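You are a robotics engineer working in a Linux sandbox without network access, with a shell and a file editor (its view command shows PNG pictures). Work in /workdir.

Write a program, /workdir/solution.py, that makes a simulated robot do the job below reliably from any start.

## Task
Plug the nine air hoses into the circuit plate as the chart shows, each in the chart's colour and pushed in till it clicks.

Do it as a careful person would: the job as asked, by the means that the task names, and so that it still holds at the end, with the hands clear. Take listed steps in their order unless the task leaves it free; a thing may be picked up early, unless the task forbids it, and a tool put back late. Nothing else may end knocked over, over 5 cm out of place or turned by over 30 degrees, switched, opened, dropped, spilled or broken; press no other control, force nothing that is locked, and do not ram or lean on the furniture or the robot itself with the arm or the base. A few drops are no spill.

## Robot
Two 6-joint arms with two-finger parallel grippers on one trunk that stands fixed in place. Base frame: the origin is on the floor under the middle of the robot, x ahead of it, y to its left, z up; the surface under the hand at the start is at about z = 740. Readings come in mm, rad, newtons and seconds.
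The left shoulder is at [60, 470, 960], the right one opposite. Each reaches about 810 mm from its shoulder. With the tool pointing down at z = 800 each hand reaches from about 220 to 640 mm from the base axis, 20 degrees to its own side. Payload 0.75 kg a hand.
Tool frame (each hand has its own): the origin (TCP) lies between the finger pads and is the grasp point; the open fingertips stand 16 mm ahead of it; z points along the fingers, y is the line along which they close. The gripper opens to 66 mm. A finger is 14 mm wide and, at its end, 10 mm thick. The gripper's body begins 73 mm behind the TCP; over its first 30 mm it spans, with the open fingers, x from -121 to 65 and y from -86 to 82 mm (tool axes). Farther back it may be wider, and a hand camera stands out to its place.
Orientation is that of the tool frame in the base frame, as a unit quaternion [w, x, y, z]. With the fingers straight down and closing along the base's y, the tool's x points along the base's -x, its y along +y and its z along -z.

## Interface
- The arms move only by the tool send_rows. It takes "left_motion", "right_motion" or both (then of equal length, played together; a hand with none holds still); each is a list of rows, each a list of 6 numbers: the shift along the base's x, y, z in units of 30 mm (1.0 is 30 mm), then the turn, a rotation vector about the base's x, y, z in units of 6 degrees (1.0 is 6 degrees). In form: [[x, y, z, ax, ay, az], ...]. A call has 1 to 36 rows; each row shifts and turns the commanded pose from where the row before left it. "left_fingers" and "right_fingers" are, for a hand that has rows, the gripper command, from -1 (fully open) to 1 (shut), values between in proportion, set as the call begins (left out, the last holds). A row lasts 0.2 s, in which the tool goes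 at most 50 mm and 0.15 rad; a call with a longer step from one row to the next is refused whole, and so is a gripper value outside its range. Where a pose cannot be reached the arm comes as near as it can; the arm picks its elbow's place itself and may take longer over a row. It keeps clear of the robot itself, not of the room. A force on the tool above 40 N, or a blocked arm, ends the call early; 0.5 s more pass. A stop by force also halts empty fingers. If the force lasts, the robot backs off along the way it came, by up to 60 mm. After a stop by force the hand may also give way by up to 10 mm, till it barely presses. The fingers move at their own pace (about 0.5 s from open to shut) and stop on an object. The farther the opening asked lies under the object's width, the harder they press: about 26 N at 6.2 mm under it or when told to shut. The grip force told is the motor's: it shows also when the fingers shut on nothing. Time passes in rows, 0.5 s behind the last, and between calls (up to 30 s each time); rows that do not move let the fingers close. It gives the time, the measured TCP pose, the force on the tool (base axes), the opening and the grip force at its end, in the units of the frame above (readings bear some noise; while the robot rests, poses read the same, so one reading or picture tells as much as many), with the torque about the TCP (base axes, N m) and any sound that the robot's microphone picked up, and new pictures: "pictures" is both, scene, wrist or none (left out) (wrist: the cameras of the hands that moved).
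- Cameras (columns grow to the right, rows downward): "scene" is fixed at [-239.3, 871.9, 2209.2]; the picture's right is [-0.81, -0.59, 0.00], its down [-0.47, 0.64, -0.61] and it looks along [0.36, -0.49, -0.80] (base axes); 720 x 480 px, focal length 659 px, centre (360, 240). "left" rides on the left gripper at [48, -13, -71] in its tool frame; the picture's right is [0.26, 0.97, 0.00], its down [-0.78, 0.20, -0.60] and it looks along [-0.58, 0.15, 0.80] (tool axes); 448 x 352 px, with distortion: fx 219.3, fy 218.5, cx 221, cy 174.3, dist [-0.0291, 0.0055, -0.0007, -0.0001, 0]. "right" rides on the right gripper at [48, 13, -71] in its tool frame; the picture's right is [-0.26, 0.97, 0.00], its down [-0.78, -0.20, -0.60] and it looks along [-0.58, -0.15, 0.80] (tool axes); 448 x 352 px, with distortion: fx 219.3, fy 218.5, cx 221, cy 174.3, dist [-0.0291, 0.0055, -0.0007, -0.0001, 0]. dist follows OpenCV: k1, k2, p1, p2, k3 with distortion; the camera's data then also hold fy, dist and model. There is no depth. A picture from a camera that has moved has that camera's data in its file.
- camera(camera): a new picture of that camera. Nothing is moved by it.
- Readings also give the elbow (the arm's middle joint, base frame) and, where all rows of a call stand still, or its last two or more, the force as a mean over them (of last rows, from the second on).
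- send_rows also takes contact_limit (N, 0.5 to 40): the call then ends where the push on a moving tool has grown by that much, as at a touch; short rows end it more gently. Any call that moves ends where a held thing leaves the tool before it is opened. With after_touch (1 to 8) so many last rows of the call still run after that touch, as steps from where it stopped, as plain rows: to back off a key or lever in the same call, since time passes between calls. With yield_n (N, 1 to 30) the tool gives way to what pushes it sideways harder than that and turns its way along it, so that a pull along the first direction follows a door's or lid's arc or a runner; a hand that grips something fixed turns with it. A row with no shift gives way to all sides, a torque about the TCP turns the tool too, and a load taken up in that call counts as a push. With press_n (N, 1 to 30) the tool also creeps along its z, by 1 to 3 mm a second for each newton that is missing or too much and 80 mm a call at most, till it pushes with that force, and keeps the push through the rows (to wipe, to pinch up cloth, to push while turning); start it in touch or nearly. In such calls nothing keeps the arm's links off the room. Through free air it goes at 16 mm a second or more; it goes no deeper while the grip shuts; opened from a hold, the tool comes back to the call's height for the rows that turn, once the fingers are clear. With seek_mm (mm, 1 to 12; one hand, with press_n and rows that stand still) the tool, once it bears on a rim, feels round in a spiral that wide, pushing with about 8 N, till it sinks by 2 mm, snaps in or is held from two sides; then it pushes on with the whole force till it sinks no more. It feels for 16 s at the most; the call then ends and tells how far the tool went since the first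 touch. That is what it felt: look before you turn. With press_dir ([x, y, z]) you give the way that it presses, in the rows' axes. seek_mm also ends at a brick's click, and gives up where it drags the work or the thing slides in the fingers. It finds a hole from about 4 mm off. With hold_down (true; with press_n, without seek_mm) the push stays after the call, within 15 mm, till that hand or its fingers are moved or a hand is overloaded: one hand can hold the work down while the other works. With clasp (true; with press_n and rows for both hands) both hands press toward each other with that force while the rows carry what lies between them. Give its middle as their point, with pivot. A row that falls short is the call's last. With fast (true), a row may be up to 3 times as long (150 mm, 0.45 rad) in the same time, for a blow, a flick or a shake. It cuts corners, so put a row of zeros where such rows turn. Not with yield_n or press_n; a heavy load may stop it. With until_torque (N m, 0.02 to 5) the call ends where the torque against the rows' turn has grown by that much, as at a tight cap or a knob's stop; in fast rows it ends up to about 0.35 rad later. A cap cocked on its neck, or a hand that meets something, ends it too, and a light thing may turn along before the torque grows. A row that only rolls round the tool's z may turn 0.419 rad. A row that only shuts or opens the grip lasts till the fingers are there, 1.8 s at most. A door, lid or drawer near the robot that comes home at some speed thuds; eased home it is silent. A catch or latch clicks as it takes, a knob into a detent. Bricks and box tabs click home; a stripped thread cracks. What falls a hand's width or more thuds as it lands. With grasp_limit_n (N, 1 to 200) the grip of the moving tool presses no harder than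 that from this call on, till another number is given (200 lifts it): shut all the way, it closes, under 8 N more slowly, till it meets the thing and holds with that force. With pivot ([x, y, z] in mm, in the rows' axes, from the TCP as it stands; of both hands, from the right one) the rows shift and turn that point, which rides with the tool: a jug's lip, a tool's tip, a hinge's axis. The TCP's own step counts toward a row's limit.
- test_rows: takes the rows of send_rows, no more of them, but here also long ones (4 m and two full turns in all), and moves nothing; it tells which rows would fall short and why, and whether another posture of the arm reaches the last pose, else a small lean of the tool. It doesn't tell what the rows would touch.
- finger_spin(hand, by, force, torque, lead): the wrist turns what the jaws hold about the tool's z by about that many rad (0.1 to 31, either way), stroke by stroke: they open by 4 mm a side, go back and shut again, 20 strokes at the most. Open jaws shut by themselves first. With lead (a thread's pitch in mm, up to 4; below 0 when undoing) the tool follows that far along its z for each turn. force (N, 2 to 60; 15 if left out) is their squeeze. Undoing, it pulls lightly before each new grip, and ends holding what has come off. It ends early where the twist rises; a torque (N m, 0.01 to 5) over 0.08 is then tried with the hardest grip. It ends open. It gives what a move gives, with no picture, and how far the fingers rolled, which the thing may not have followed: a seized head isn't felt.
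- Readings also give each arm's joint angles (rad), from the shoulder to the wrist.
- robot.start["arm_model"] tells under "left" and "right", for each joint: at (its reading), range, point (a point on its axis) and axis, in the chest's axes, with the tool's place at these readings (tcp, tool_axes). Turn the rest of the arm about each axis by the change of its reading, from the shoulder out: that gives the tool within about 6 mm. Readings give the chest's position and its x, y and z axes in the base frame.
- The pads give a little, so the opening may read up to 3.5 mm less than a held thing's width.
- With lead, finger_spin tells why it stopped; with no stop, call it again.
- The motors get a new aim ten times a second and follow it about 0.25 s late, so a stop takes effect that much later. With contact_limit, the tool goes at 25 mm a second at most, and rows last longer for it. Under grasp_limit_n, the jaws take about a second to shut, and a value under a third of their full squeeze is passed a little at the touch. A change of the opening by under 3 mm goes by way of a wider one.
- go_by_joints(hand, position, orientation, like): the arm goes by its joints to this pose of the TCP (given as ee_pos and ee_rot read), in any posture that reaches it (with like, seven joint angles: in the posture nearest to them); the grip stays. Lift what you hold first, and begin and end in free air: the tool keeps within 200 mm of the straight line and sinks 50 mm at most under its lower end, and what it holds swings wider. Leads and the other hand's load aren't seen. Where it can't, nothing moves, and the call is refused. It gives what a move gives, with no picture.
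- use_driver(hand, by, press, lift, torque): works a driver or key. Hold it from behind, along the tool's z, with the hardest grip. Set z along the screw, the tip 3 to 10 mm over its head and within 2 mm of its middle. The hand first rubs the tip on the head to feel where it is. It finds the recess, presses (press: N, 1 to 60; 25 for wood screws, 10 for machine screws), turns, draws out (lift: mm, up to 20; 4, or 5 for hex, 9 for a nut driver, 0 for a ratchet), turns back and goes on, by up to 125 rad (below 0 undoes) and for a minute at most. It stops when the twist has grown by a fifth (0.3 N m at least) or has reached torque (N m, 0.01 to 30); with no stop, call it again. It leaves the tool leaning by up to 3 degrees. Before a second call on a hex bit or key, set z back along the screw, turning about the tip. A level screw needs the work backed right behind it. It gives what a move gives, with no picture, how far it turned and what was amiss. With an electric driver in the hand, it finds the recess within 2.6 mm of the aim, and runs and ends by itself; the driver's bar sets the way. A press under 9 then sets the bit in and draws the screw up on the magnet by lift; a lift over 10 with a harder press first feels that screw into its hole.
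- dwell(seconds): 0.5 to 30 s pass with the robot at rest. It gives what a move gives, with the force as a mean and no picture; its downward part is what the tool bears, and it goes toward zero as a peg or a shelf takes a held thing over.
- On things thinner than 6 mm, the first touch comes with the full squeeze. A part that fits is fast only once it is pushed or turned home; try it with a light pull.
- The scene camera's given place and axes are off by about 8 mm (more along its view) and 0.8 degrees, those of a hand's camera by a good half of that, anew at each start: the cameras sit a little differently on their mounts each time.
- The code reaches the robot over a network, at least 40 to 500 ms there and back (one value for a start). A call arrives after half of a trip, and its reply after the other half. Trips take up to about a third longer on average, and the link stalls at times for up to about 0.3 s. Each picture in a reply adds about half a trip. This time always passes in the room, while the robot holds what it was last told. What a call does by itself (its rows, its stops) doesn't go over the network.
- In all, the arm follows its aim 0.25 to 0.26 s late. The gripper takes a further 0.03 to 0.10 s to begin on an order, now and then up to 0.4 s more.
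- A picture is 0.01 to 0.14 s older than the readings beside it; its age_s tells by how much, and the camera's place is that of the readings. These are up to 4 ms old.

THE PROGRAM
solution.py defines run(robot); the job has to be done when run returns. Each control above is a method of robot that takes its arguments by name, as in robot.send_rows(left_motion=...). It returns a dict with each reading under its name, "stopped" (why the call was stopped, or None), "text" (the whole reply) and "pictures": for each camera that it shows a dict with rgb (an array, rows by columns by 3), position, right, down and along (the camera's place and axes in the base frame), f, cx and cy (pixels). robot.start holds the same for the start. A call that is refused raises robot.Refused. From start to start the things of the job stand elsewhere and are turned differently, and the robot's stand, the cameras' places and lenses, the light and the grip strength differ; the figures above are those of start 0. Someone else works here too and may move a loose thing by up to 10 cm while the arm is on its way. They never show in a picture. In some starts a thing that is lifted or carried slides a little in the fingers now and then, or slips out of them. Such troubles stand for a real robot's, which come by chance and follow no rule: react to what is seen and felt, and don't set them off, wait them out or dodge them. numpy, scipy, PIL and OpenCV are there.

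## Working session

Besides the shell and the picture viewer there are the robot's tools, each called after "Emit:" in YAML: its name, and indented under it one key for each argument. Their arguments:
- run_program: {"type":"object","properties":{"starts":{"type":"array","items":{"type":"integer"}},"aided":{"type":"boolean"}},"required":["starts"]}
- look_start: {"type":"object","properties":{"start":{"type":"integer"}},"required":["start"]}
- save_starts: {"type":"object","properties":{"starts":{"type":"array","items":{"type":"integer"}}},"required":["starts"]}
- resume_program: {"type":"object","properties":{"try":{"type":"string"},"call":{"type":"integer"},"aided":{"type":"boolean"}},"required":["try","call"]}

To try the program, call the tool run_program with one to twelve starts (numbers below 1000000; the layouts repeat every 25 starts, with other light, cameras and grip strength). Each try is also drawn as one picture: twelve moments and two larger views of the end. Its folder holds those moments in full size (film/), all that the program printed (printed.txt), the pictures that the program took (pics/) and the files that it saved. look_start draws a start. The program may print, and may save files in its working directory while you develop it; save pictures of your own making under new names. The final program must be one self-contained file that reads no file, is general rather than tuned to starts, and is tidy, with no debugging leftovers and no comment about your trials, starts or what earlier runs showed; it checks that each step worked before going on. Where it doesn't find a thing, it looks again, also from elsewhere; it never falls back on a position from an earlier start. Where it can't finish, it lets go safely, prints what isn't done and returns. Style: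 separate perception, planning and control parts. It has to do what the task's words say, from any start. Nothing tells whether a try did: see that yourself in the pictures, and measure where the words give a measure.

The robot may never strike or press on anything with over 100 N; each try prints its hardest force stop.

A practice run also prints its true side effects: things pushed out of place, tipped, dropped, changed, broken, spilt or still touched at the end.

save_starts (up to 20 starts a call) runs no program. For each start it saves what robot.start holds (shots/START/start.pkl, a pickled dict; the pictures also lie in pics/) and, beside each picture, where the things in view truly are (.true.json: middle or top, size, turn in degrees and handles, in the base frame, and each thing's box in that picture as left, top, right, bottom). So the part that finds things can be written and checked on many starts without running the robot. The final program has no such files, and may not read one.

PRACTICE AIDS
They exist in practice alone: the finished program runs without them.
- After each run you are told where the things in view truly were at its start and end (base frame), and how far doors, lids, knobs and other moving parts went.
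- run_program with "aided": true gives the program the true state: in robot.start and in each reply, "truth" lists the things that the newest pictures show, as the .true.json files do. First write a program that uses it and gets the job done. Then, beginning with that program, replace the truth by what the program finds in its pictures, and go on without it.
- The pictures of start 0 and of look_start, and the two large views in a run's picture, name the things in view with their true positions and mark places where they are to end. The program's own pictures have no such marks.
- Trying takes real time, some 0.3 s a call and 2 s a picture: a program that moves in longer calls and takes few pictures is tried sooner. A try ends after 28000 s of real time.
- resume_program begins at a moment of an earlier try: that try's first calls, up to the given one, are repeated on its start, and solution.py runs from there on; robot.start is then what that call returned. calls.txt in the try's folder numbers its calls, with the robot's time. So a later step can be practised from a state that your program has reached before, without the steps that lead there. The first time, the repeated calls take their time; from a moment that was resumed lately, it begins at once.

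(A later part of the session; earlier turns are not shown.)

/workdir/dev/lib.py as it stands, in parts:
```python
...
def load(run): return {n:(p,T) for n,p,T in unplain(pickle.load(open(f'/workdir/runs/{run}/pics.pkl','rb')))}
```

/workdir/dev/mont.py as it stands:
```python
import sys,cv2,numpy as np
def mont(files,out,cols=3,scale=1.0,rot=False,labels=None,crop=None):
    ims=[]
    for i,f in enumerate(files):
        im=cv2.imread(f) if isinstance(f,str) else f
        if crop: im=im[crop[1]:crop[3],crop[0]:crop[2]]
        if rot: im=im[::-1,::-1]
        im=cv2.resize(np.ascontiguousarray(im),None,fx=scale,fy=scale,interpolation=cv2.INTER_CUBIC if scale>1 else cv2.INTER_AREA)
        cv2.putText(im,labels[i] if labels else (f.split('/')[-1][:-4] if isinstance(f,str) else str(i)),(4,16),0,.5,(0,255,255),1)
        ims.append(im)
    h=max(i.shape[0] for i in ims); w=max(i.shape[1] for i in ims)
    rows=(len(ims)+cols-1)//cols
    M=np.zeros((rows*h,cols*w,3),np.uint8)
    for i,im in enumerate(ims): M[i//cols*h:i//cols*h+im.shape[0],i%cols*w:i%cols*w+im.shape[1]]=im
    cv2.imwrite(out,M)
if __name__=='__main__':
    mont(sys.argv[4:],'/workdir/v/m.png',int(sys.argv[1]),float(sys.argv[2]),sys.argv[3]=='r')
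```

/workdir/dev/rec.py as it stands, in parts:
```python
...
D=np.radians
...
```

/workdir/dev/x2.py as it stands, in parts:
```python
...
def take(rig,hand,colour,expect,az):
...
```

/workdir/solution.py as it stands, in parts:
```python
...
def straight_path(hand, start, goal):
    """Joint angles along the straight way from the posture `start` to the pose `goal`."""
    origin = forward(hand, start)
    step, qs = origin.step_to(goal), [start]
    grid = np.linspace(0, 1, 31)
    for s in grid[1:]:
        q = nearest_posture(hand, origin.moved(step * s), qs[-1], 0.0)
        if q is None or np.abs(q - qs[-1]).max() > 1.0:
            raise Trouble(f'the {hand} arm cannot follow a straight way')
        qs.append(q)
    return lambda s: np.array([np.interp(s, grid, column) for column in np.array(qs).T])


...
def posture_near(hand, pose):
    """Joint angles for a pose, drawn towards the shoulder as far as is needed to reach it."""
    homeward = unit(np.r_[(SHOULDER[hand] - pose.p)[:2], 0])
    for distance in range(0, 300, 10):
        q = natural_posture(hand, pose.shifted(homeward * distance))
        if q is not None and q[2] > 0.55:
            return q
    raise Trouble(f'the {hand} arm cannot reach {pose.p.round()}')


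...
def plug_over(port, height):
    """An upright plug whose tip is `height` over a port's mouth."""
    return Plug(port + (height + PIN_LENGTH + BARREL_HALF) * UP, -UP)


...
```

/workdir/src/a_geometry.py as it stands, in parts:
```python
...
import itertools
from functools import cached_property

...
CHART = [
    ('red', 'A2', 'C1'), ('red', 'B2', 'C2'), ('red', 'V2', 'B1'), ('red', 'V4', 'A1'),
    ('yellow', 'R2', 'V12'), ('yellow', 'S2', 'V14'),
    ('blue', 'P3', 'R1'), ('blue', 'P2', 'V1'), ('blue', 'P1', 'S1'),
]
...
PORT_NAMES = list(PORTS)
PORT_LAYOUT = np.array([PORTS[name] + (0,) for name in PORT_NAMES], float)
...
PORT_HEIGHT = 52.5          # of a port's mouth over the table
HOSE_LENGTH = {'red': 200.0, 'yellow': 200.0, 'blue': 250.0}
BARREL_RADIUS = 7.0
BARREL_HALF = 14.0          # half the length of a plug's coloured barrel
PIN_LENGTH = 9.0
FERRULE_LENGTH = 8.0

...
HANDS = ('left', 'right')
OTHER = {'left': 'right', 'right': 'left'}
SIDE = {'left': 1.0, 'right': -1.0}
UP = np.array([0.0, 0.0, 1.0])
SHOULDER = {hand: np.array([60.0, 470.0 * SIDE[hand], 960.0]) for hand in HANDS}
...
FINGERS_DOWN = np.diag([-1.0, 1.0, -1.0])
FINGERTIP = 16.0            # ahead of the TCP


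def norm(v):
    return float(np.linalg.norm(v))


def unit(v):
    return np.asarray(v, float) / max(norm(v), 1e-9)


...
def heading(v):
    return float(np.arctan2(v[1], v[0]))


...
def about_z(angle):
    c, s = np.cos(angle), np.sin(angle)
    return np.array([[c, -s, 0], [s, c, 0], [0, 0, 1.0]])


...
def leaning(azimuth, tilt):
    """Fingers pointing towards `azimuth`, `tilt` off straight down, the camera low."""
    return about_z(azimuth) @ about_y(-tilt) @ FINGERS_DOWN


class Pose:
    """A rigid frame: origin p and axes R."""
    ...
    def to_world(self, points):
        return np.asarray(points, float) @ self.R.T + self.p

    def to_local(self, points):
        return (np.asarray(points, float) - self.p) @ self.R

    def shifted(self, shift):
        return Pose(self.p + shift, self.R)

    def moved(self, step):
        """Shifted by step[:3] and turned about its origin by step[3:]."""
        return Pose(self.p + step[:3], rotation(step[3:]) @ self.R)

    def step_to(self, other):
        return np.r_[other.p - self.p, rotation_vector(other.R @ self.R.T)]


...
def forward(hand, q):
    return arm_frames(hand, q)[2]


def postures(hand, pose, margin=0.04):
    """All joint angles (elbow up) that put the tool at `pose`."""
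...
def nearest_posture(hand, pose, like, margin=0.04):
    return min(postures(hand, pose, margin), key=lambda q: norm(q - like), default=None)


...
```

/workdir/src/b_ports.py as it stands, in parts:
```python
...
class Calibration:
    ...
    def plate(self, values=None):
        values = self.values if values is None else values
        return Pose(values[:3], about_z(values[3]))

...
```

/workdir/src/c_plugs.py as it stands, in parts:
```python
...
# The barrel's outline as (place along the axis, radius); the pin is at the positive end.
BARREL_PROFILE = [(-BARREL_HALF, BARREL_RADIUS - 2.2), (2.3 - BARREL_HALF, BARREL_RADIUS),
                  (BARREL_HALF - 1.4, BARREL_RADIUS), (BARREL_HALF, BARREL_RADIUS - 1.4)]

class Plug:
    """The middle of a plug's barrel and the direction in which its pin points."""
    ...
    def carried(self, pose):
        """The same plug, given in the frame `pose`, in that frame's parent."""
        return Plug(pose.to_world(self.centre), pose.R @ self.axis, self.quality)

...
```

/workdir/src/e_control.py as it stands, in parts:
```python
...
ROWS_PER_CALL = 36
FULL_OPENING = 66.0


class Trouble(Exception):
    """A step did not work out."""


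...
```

View /workdir/v/m.png

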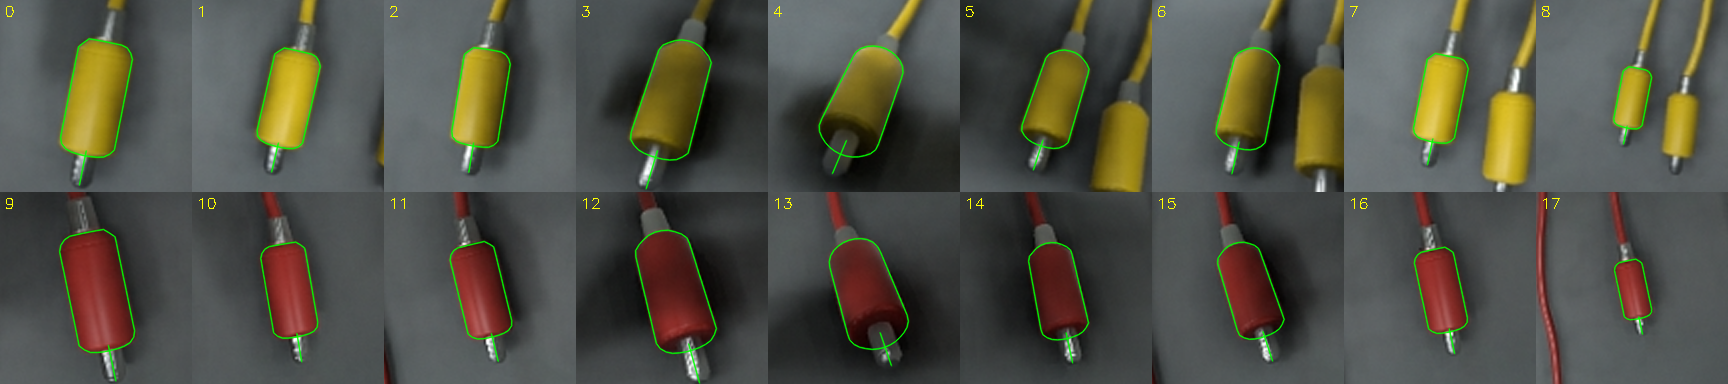

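```bash
cd /workdir; export OMP_NUM_THREADS=1 OPENBLAS_NUM_THREADS=1
sed -i 's/^BARREL_HALF = 14.0 /BARREL_HALF = 13.5 /; s/^BARREL_RADIUS = 7.0/BARREL_RADIUS = 6.75/; s/^FERRULE_LENGTH = 8.0/FERRULE_LENGTH = 8.5/' src/a_geometry.py
sed -i 's/BARREL_RADIUS - 2.2), (2.3 - BARREL_HALF/BARREL_RADIUS - 2.1), (2.2 - BARREL_HALF/; s/BARREL_HALF - 1.4, BARREL_RADIUS), (BARREL_HALF, BARREL_RADIUS - 1.4)/BARREL_HALF - 1.3, BARREL_RADIUS), (BARREL_HALF, BARREL_RADIUS - 1.3)/' src/c_plugs.py
cp src/d_plan.py dev/d_plan_old.py
cat > src/d_plan.py <<'E'


# =============================================================================
# Planning: postures, obstacles and routes
# =============================================================================

FULL_OPENING = 66.0
PICK_OPENING = 28.0
RELEASE_OPENING = 26.0
HOLDING = 2 * BARREL_RADIUS


class Trouble(Exception):
    """A step did not work out."""


def shortfall(value, wanted):
    return np.maximum(wanted - value, 0.0) ** 2


def strain(q, precise=False):
    """The cost of a posture near the arm's limits; precise work also needs a bent wrist."""
    return (150 * shortfall(q[2], 0.7) + 40 * np.sum(shortfall(-np.abs(q[[3, 5]]), -2.4)) + 0.3 * abs(q[3])
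            + precise * 300 * shortfall(abs(q[4]), 0.3))


def postures_near(hand, pose):
    """The postures for a pose, drawn towards the shoulder as far as is needed to reach it easily."""
    homeward = unit(np.r_[(SHOULDER[hand] - pose.p)[:2], 0])
    for distance in range(0, 400, 10):
        options = [q for q in postures(hand, pose.shifted(homeward * distance)) if q[2] > 0.5]
        if options:
            return options
    raise Trouble(f'the {hand} arm cannot reach {pose.p.round()}')


def posture_near(hand, pose, like=None):
    return min(postures_near(hand, pose), key=lambda q: strain(q) if like is None else norm(q - like))


def straight_path(hand, start, goal, count=12):
    """Postures along the straight way from the posture `start` to the pose `goal`."""
    origin = forward(hand, start)
    step, path = origin.step_to(goal), [start]
    for share in np.arange(1, count + 1) / count:
        q = nearest_posture(hand, origin.moved(step * share), path[-1], 0.0)
        if q is None or np.abs(q - path[-1]).max() > 1.5:
            raise Trouble(f'the {hand} arm cannot follow a straight way')
        path.append(q)
    return path


def along(path, share):
    """The posture a share of the way along a list of postures."""
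    place = share * (len(path) - 1)
    index = min(int(place), len(path) - 2)
    return path[index] + (place - index) * (path[index + 1] - path[index])


@lru_cache(None)
def hand_shape(hand, opening):
    """Boxes (middles and half sizes) that cover a hand, and points on their edges, in its tool frame."""
    camera = -13 * SIDE[hand]
    boxes = [[(-27, -86, -112), (22, 86, -76)], [(30, camera - 16, -98), (62, camera + 16, -72)],
             [(-121, -28, -140), (-60, 28, -105)], [(-60, -38, -235), (38, 38, -105)]]
    for sign in (1, -1):
        for half, thickness, back, front in ((7, 10, -6, FINGERTIP), (17, 16, -28, -6), (28, 27, -76, -28)):
            inner, outer = sorted((sign * opening / 2, sign * (opening / 2 + thickness)))
            boxes.append([(-half, inner, back), (half, outer, front)])
    middles, halves = np.mean(boxes, axis=1), np.diff(boxes, axis=1)[:, 0] / 2
    edges = np.array([s for s in itertools.product((-1, 0, 1), repeat=3) if s.count(0) < 2])
    return middles, halves, (middles[:, None] + halves[:, None] * edges).reshape(-1, 3)


def gaps_to_hand(hand, pose, opening, points):
    """Signed distances from points to a hand."""
    middles, halves, _ = hand_shape(hand, opening)
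    beyond = np.abs(pose.to_local(points)[:, None] - middles) - halves
    return (np.linalg.norm(np.maximum(beyond, 0), axis=2) + np.minimum(beyond.max(2), 0)).min(1)


def hand_points(hand, pose, opening):
    return pose.to_world(hand_shape(hand, opening)[2])


def gap_between_hands(poses, openings):
    return min(gaps_to_hand(hand, poses[hand], openings[hand],
                            hand_points(OTHER[hand], poses[OTHER[hand]], openings[OTHER[hand]])).min() for hand in HANDS)


def clash(poses, openings):
    """The cost of the hands coming near each other."""
    return 0.3 * shortfall(gap_between_hands(poses, openings), 25)


def tautness(colour, plugs):
    """The cost of stretching a hose between two plugs."""
    first, second = (plug.point(-BARREL_HALF - FERRULE_LENGTH - 15) for plug in plugs)
    return 0.5 * shortfall(HOSE_LENGTH[colour] - norm(first - second), 48)


def hose_arch(first, second, length):
    """Points along a hose that rises from two upright plugs' tails."""
    t = np.linspace(0, 1, 17)[:, None]
    arches = [first + (second - first) * t * t * (3 - 2 * t) + UP * height * (4 * t * (1 - t)) ** 0.7
              for height in range(30, 130, 5)]
    return min(arches, key=lambda arch: abs(np.linalg.norm(np.diff(arch, axis=0), axis=1).sum() - length))


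def plug_over(port, height):
    """An upright plug whose tip is `height` over a port's mouth."""
    return Plug(port + (height + PIN_LENGTH + BARREL_HALF) * UP, -UP)


def seated_plug(port):
    return plug_over(port, -PIN_LENGTH)


class Scene:
    """What the hands have to keep clear of: table, wall, chart, plate and the hoses plugged so far."""

    def __init__(self, plate, seated=()):
        self.plate = plate
        self.seated = set(seated)
        self.plugs = np.array([self.port(name) + height * UP for name in seated for height in (8, 19, 29)])
        self.hoses = np.array([point for colour, *ports in CHART if self.seated.issuperset(ports)
                               for point in hose_arch(*(seated_plug(self.port(name)).tail for name in ports),
                                                      HOSE_LENGTH[colour])])

    def port(self, name):
        return self.plate.to_world(PORT_LAYOUT[PORT_NAMES.index(name)])

    def with_ports(self, *names):
        return Scene(self.plate, self.seated.union(names))

    def clearances(self, points):
        """How far points are over the table and the plate's fittings, and from the chart and the wall."""
        x, y, z = self.plate.to_local(points).T
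        height = z + PORT_HEIGHT
        return np.array([height, np.max([z - 2, -100 - x, x - 185, np.abs(y) - 205], axis=0),
                         np.maximum((225 - x) * 0.87 + height * 0.5, np.abs(y) - 250), y + 555]).min(1)

    def crowding(self, hand, pose, opening):
        """The cost of a hand's nearness to all that."""
        cost = shortfall(self.clearances(hand_points(hand, pose, opening)), [-1, 4, 15, 5]) @ [2, 1, 0.5, 0.1]
        if len(self.plugs):
            cost += 0.5 * shortfall(gaps_to_hand(hand, pose, opening, self.plugs).reshape(-1, 3).min(1) - 7, 10).sum()
        if len(self.hoses):
            cost += 0.01 * shortfall(gaps_to_hand(hand, pose, opening, self.hoses), 15).sum()
        return float(cost)


def route(scene, starts, goals, openings, load=lambda poses: 0.0):
    """Lists of postures that take the hands to `goals`, which gives each moving hand postures to choose from.

    load(poses) is the cost of what the hands hold.
    """
    def cost(paths):
        total = 0.0
        for share in np.linspace(0, 1, 16)[1:-1]:
            poses = {hand: forward(hand, along(paths[hand], share) if hand in paths else starts[hand]) for hand in HANDS}
            total += clash(poses, openings) + load(poses) + sum(
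                scene.crowding(hand, poses[hand], openings[hand]) + 0.1 * shortfall(poses[hand].p[2], floors[hand])
                for hand in paths)
        return total / 4 + sum(np.abs(np.diff(path, axis=0)).sum() + strain(path[-1]) for path in paths.values())

    def detour(hand, path, rise, retreat):
        start, goal = (forward(hand, q) for q in path)
        vias = []
        for share in (0.2, 0.8):
            q = along(path, share)
            pose = forward(hand, q)
            place = start.p + share * (goal.p - start.p) + rise * UP + retreat * unit(SHOULDER[hand] - pose.p)
            vias.append(posture_near(hand, Pose(place, pose.R), q))
        return [path[0], *vias, path[1]]

    floors = {hand: min(forward(hand, starts[hand]).p[2], forward(hand, goals[hand][0]).p[2]) - 5 for hand in goals}
    direct = [{hand: [starts[hand], q] for hand, q in zip(goals, choice)} for choice in itertools.product(*goals.values())]
    options = direct + [{hand: detour(hand, path, rise, retreat) for hand, path in paths.items()}
                        for paths in sorted(direct, key=cost)[:2]
                        for rise, retreat in ((0, 0), (50, 0), (110, 0), (0, 30), (50, 50))]
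    return min(options, key=cost)


# =============================================================================
# Planning: picking, handing over and plugging in
# =============================================================================

GRIP_ANGLE = np.radians(54)     # between the fingers and a held plug's pin
HANDOVER_Z = 985.0              # of a hanging plug: over all plugged hoses
HANG_AHEAD = 72.0               # how far ahead of the holding hand the free plug hangs


def grip_at(centre, angle):
    """A plug as it sits between the fingers, in the tool's frame."""
    return Plug(centre, [np.sin(angle), 0, np.cos(angle)])


def grip_angle(grip):
    return float(np.arctan2(grip.axis[0], grip.axis[2]))


def table_grip(angle):
    """The grip on a lying plug that has the fingertips' lower corners on the table."""
    depth = FINGER_HALF * np.cos(angle) + FINGERTIP * np.sin(angle) - BARREL_RADIUS - 0.5
    return grip_at([0, 0, depth / np.sin(angle)], angle)


AIR_GRIP = grip_at([1.5, 0, 9.5], GRIP_ANGLE)


def fit_for_plugging(grip):
    """Whether the fingers hold the barrel well, and they and the camera stay clear of the port."""
    corner = np.array([FINGER_HALF, 0, FINGERTIP]) - grip.centre
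    return abs(grip_angle(grip) - GRIP_ANGLE + 0.04) < 0.2 and 0 < corner @ grip.axis < BARREL_HALF - 1


def pose_around(plug, grip, azimuth):
    """The tool's pose that has `plug` at `grip` in its frame, with the fingers closing across `azimuth`."""
    def frame(axis, across):
        across = unit(across - (across @ axis) * axis)
        return np.column_stack([np.cross(across, axis), across, axis])

    R = frame(plug.axis, about_z(azimuth)[:, 1]) @ frame(grip.axis, np.array([0, 1.0, 0])).T
    return Pose(plug.centre - R @ grip.centre, R)


def cheapest(options, what):
    """The option of least cost among (cost, option) pairs."""
    best = min(options, key=lambda option: option[0], default=None)
    if best is None:
        raise Trouble(f'no way found to {what}')
    return best


def rest_postures(scene, hand):
    return postures_near(hand, Pose([scene.plate.p[0] - 30, 330 * SIDE[hand], 1030], leaning(-0.3 * SIDE[hand], 0.2)))


def viewing_postures(hand, place, distance):
    """Postures in which the camera has a free view of a place, as much from above as the arm allows."""
    for tilt in np.radians([-20, 0, 15, 30, 45]):
        R = leaning(heading(place - SHOULDER[hand]) * max(tilt, 0) / 0.8, tilt)
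        pose = Pose(place - R @ (np.array([48.0, 0, -71]) + distance * np.array([-0.34, 0, 0.94])), R)
        if any(q[2] > 0.6 for q in postures(hand, pose)):
            break
    return postures_near(hand, pose)


def plan_pick(scene, plugs, neighbours):
    """The easiest of some lying plugs to pick: cost and (plug, hand, grip, posture)."""
    options = []
    for plug, hand, angle in itertools.product(plugs, HANDS, (GRIP_ANGLE, GRIP_ANGLE + 0.09, np.pi / 2)):
        grip = table_grip(angle)
        pose = pose_around(plug, grip, heading(-plug.axis))
        points = np.array([other.point(s) for other in neighbours if other is not plug for s in (-15, 0, 15)])
        hemmed = shortfall(gaps_to_hand(hand, pose, PICK_OPENING, points), 11).sum() if len(points) else 0
        cost = (scene.crowding(hand, pose, PICK_OPENING) + hemmed + 80 * (angle - GRIP_ANGLE)
                + 30 * (1 - plug.quality) + 2 * abs(heading(-plug.axis)))
        options += [(cost + strain(q, True), (plug, hand, grip, q)) for q in postures(hand, pose)]
    return cheapest(options, 'pick a plug')


def hanging_pose(colour, grip, place, azimuth):
    """The pose of a hand that holds a hose by one plug so that the other hangs near `place`."""
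    R = leaning(azimuth, grip_angle(grip) - np.radians(38))
    return Pose(place - HANG_AHEAD * about_z(azimuth)[:, 0] + (HOSE_LENGTH[colour] - 28) * UP, R)


def stand_off(pose, azimuth, distance):
    return pose.shifted(-distance * unit(about_z(azimuth)[:, 0] + pose.R[:, 2]))


def plan_handover(scene, colour, holder, grip, site):
    """Where to let a hose hang, near `site`, for the other hand: the holder's pose, the place and that hand's azimuth."""
    taker, options = OTHER[holder], []
    openings = {holder: HOLDING, taker: FULL_OPENING}
    for x, y in itertools.product(scene.plate.p[0] + np.array([-20, 20, 60]), np.arange(-200, 201, 40)):
        place = np.array([x, y, HANDOVER_Z])
        holds, takes = [], []
        for azimuth in np.radians(np.arange(30, 101, 10)):
            pose = hanging_pose(colour, grip, place, -SIDE[holder] * azimuth)
            holds += [(strain(q), azimuth, pose) for q in postures(holder, pose)]
            pose = pose_around(Plug(place, -UP), AIR_GRIP, -SIDE[taker] * azimuth)
            takes += [(2 * strain(q, True) + 60 * shortfall(abs(q[4]), 0.5) + 30 * shortfall(q[2], 1.0), azimuth, pose)
                      for q in postures(taker, pose)]
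        options += [(hold[0] + take[0] + 10 * shortfall(hold[1] + take[1], 2.4) + 0.02 * norm((place - site)[:2]),
                     ({holder: hold[2], taker: take[2]}, place, -SIDE[taker] * take[1])) for hold in holds for take in takes]
    options = sorted(options, key=lambda option: option[0])[:20]
    poses, place, azimuth = cheapest([(cost + clash(plan[0], openings), plan) for cost, plan in options], 'hand over')[1]
    return poses[holder], place, azimuth


class Way:
    """One hand's way down to a port with its plug, and back without it."""

    def __init__(self, scene, hand, name, grip, azimuth, seated):
        self.hand, self.name, self.grip, self.azimuth, self.seated = hand, name, grip, azimuth, seated
        self.port = scene.port(name)
        pose = forward(hand, seated)
        self.clear = pose.shifted(-60 * pose.R[:, 2])
        self.poses = [(pose.shifted(rise * UP), HOLDING) for rise in (0, 45, 90)] + [
            (pose.shifted(-back * pose.R[:, 2] + rise * UP), RELEASE_OPENING)
            for back, rise in ((0, 0), (30, 0), (60, 0), (60, 45), (60, 90))]

    def crowding(self, scene, after):
        """The cost of this way; `after` is the scene once the plug is in."""
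        return sum(weight * (scene if index < 5 else after).crowding(self.hand, *self.poses[index])
                   for index, weight in enumerate((1, 0.5, 0.3, 0.7, 0.5, 0.5, 0.7, 0.5)))

    def over(self, shift):
        """The posture that has the hand shifted from where the plug is seated, or None."""
        return nearest_posture(self.hand, self.poses[0][0].shifted(shift), self.seated)


def ways_to(scene, after, hand, name, grip):
    """A hand's ways to a port as (cost, way), the cheapest first."""
    ways = []
    for azimuth in -SIDE[hand] * np.radians(np.arange(-20, 131, 7.5)):
        pose = pose_around(seated_plug(scene.port(name)), grip, azimuth)
        q = min(postures(hand, pose), key=strain, default=None)
        if q is not None:
            way = Way(scene, hand, name, grip, azimuth, q)
            hovering = way.over(35 * UP)
            if hovering is not None:
                ways.append((strain(q, True) + strain(hovering, True) + way.crowding(scene, after), way))
    return sorted(ways, key=lambda option: option[0])


def plan_plugging(scene, colour, ports, grips):
    """Which hand plugs in where: cost and (first way, second way, the shift at which the second hand waits)."""
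    options = []
    for (hand, other), (name, last) in itertools.product(itertools.permutations(HANDS), itertools.permutations(ports)):
        half = scene.with_ports(name)
        firsts = ways_to(scene, half, hand, name, grips[hand])[:7]
        seconds = ways_to(half, half.with_ports(last), other, last, grips[other])[:7]
        options += [(a + b, first, second) for a, first in firsts for b, second in seconds]
    plans = []
    for cost, first, second in sorted(options, key=lambda option: option[0]):
        if plans and cost > min(plan[0] for plan in plans):
            break
        homeward = unit(np.r_[(SHOULDER[second.hand] - second.port)[:2], 0])
        for rise, retreat in itertools.product((50, 90), (0, 30, 60)):
            shift = rise * UP + retreat * homeward
            q = second.over(shift)
            if q is not None:
                waiting = forward(second.hand, q)
                plugs = [seated_plug(first.port), second.grip.carried(waiting)]
                extra = tautness(colour, plugs) + scene.crowding(second.hand, waiting, HOLDING) + 0.02 * retreat + sum(
                    clash({first.hand: pose, second.hand: waiting}, {first.hand: opening, second.hand: HOLDING})
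                    for pose, opening in first.poses[1:4:2] + first.poses[6:7])
                plans.append((cost + extra, (first, second, shift)))
    return cheapest(plans, f'reach {ports[0]} and {ports[1]}')
E
python3 - <<'E'
s=open('/workdir/src/a_geometry.py').read()
s=s.replace("from functools import cached_property","from functools import cached_property, lru_cache")
s=s.replace("FINGERTIP = 16.0            # ahead of the TCP","FINGERTIP = 16.0            # ahead of the TCP\nFINGER_HALF = 7.0           # half a fingertip's width")
open('/workdir/src/a_geometry.py','w').write(s)
s=open('/workdir/src/e_control.py').read()
s=s.replace('''FULL_OPENING = 66.0


class Trouble(Exception):
    """A step did not work out."""
''','')
open('/workdir/src/e_control.py','w').write(s)
E
grep "#" runs/014_start18/log.txt | sed -n 21,23p
cat > dev/t20.py <<'E'
exec(open('/workdir/dev/lib.py').read())
def show(scene,colour,ports,grips):
    t=time.time()
    try: cost,(a,b,shift)=plan_plugging(scene,colour,ports,grips)
    except Trouble as e: return 999,str(e)
    def desc(w,sc,after):
        hard=min((gaps_to_hand(w.hand,p,o,sc.plugs).min()-7 for p,o in w.poses),default=99) if len(sc.plugs) else 99
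        soft=min(gaps_to_hand(w.hand,p,o,(sc if i<5 else after).hoses).min() if len((sc if i<5 else after).hoses) else 99 for i,(p,o) in enumerate(w.poses))
        return f'{w.hand[0]}:{w.name:3s} az{np.degrees(w.azimuth):4.0f} el{w.seated[2]:.1f} q4{w.seated[4]:5.2f} hard{hard:3.0f} soft{soft:3.0f}'
    half=scene.with_ports(a.name); wait=forward(b.hand,b.over(shift))
    g=min(gap_between_hands({a.hand:p,b.hand:wait},{a.hand:o,b.hand:HOLDING}) for p,o in a.poses[:2]+a.poses[3:])
    return cost,f'{cost:5.0f} {desc(a,scene,half)} | {desc(b,half,half.with_ports(b.name))} | wait {norm(shift[:2]):.0f},{shift[2]:.0f} gap {g:.0f} t{time.time()-t:.1f}'
LAY=[(358,-67,-2.7),(418,-70,3),(419,-129,-2.3),(456,-117,1.3),(468,-68,0)]
if __name__=='__main__':
  for x,y,yaw in LAY[:1]+LAY[2:]:
    scene=Scene(Pose([x,y,792.5],about_z(D(yaw)))); print(x,y)
    for colour,*ports in CHART:
        picker='right' if colour=='red' else 'left'
        print(show(scene,colour,ports,{picker:table_grip(GRIP_ANGLE),OTHER[picker]:AIR_GRIP})[1]); scene=scene.with_ports(*ports)
E
python3 dev/t20.py
```

```text
   # [453.06 -70.11 792.52   0.  ] [ 0.53  0.05 -0.39 -1.65  2.61  2.79] [ 1.2   0.25 -0.31 -2.93  2.18 -2.51]
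   # CHECKPOINT survey 24
   # [392.9 217.3 743.7] [-0.97 -0.22  0.04] q1.00 ang -87.7
358 -67
    2 l:A2  az -40 el2.0 q4-0.38 hard 99 soft 99 | r:C1  az  70 el0.8 q4 0.48 hard 29 soft 38 | wait 0,50 gap 28 t0.5
    4 r:C2  az  92 el1.0 q4 0.91 hard 99 soft106 | l:B2  az  -2 el0.8 q4 0.98 hard 47 soft 43 | wait 60,50 gap 42 t2.0
    2 l:V2  az -85 el1.3 q4 0.48 hard 23 soft 21 | r:B1  az  40 el2.1 q4-0.41 hard 25 soft 36 | wait 0,50 gap 30 t0.8
    4 l:A1  az -32 el1.8 q4-0.36 hard 14 soft 21 | r:V4  az  18 el1.8 q4-0.64 hard  9 soft  7 | wait 30,50 gap 26 t3.8
    2 r:R2  az  40 el2.4 q4-0.63 hard 73 soft 78 | l:V12 az -40 el1.3 q4 0.43 hard 14 soft 18 | wait 0,90 gap 29 t0.8
    2 l:S2  az -55 el2.2 q4-0.49 hard 88 soft 91 | r:V14 az  32 el1.8 q4-0.49 hard 14 soft 16 | wait 0,50 gap 40 t1.0
    2 l:P3  az  -2 el0.9 q4 1.23 hard 68 soft 75 | r:R1  az  32 el2.5 q4-0.70 hard 13 soft 26 | wait 0,50 gap 42 t0.8
   79 l:V1  az -55 el1.7 q4-0.22 hard  3 soft-17 | r:P2  az  10 el2.0 q4 0.88 hard  5 soft  6 | wait 60,90 gap 23 t2.2
    3 l:S1  az -63 el2.3 q4-0.55 hard 15 soft 28 | r:P1  az -20 el1.3 q4 1.36 hard 10 soft 18 | wait 30,90 gap 26 t1.8
419 -129
    3 l:A2  az-100 el1.1 q4 1.05 hard 99 soft 99 | r:C1  az  70 el0.7 q4 0.61 hard 29 soft 38 | wait 0,90 gap 25 t0.8
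    3 r:C2  az  92 el0.8 q4 1.09 hard 99 soft106 | l:B2  az -48 el0.7 q4 0.33 hard 39 soft 19 | wait 30,90 gap 25 t0.3
    2 l:V2  az -78 el0.7 q4 0.52 hard 28 soft 28 | r:B1  az  40 el2.0 q4-0.40 hard 25 soft 36 | wait 0,50 gap 27 t0.7
    4 l:A1  az -32 el1.3 q4 0.29 hard 13 soft 20 | r:V4  az  18 el1.9 q4-0.53 hard  9 soft  7 | wait 30,50 gap 25 t2.6
no way found to reach R2 and V12
    3 l:S2  az -70 el1.8 q4-0.39 hard 80 soft 71 | r:V14 az  32 el1.9 q4-0.41 hard 14 soft 17 | wait 0,50 gap 47 t0.6
    2 l:P3  az -25 el0.8 q4 0.84 hard 70 soft 78 | r:R1  az  25 el2.5 q4-0.64 hard 12 soft 24 | wait 0,50 gap 68 t0.4
   99 l:V1  az -55 el1.2 q4 0.10 hard  3 soft-17 | r:P2  az  10 el2.1 q4-0.77 hard  5 soft  6 | wait 60,90 gap 20 t1.6
    3 l:S1  az -63 el2.0 q4-0.36 hard 15 soft 28 | r:P1  az -12 el1.7 q4 1.08 hard 10 soft 15 | wait 30,90 gap 26 t2.6
456 -117
    3 r:A2  az  63 el1.0 q4 0.32 hard 99 soft 99 | l:C1  az -78 el0.8 q4 0.83 hard 30 soft 36 | wait 0,50 gap 35 t0.3
no way found to reach B2 and C2
    2 l:V2  az -55 el0.7 q4 0.30 hard 39 soft 40 | r:B1  az 108 el0.9 q4 1.40 hard 47 soft 45 | wait 0,50 gap 44 t0.4
    6 l:A1  az -32 el1.3 q4 0.23 hard 11 soft 17 | r:V4  az  18 el1.8 q4-0.47 hard 10 soft  9 | wait 30,50 gap 25 t3.2
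no way found to reach R2 and V12
    3 l:S2  az -63 el1.8 q4-0.33 hard 82 soft 78 | r:V14 az  32 el1.8 q4-0.34 hard 15 soft 19 | wait 0,50 gap 40 t1.1
    2 l:P3  az -25 el0.7 q4 0.80 hard 69 soft 77 | r:R1  az  25 el2.3 q4-0.52 hard 12 soft 22 | wait 0,50 gap 65 t0.7
   90 l:V1  az -48 el1.1 q4 0.19 hard  6 soft-17 | r:P2  az  18 el2.1 q4-0.64 hard  4 soft  3 | wait 60,50 gap 17 t1.8
    3 l:S1  az -63 el1.9 q4-0.35 hard 15 soft 27 | r:P1  az -12 el1.6 q4 1.05 hard 11 soft 17 | wait 30,90 gap 26 t3.7
468 -68
no way found to reach A2 and C1
   27 r:B2  az  92 el0.8 q4 1.05 hard150 soft155 | l:C2  az -25 el0.7 q4 0.44 hard 21 soft-10 | wait 30,90 gap 43 t1.3
    2 l:V2  az -70 el0.9 q4 0.41 hard 32 soft 34 | r:B1  az 100 el0.9 q4 1.24 hard 45 soft 45 | wait 0,50 gap 39 t0.4
    8 r:V4  az  25 el1.6 q4-0.37 hard  8 soft  4 | l:A1  az -25 el1.4 q4-0.30 hard 17 soft 23 | wait 60,90 gap 26 t2.6
    2 r:R2  az  40 el2.1 q4-0.43 hard 73 soft 77 | l:V12 az -40 el0.9 q4 0.38 hard 13 soft 16 | wait 0,90 gap 28 t0.6
    3 l:S2  az -55 el1.9 q4-0.36 hard 87 soft 90 | r:V14 az  32 el1.6 q4-0.31 hard 14 soft 18 | wait 0,50 gap 38 t1.3
    2 l:P3  az -10 el0.8 q4 0.98 hard 70 soft 78 | r:R1  az  25 el2.2 q4-0.46 hard 12 soft 23 | wait 0,50 gap 47 t0.7
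  115 l:V1  az -48 el1.4 q4-0.10 hard  7 soft-16 | r:P2  az  25 el2.0 q4-0.55 hard  2 soft -0 | wait 60,50 gap 18 t2.6
    3 l:S1  az -63 el2.0 q4-0.44 hard 15 soft 27 | r:P1  az -12 el1.3 q4 1.12 hard 11 soft 16 | wait 30,90 gap 26 t2.8
```

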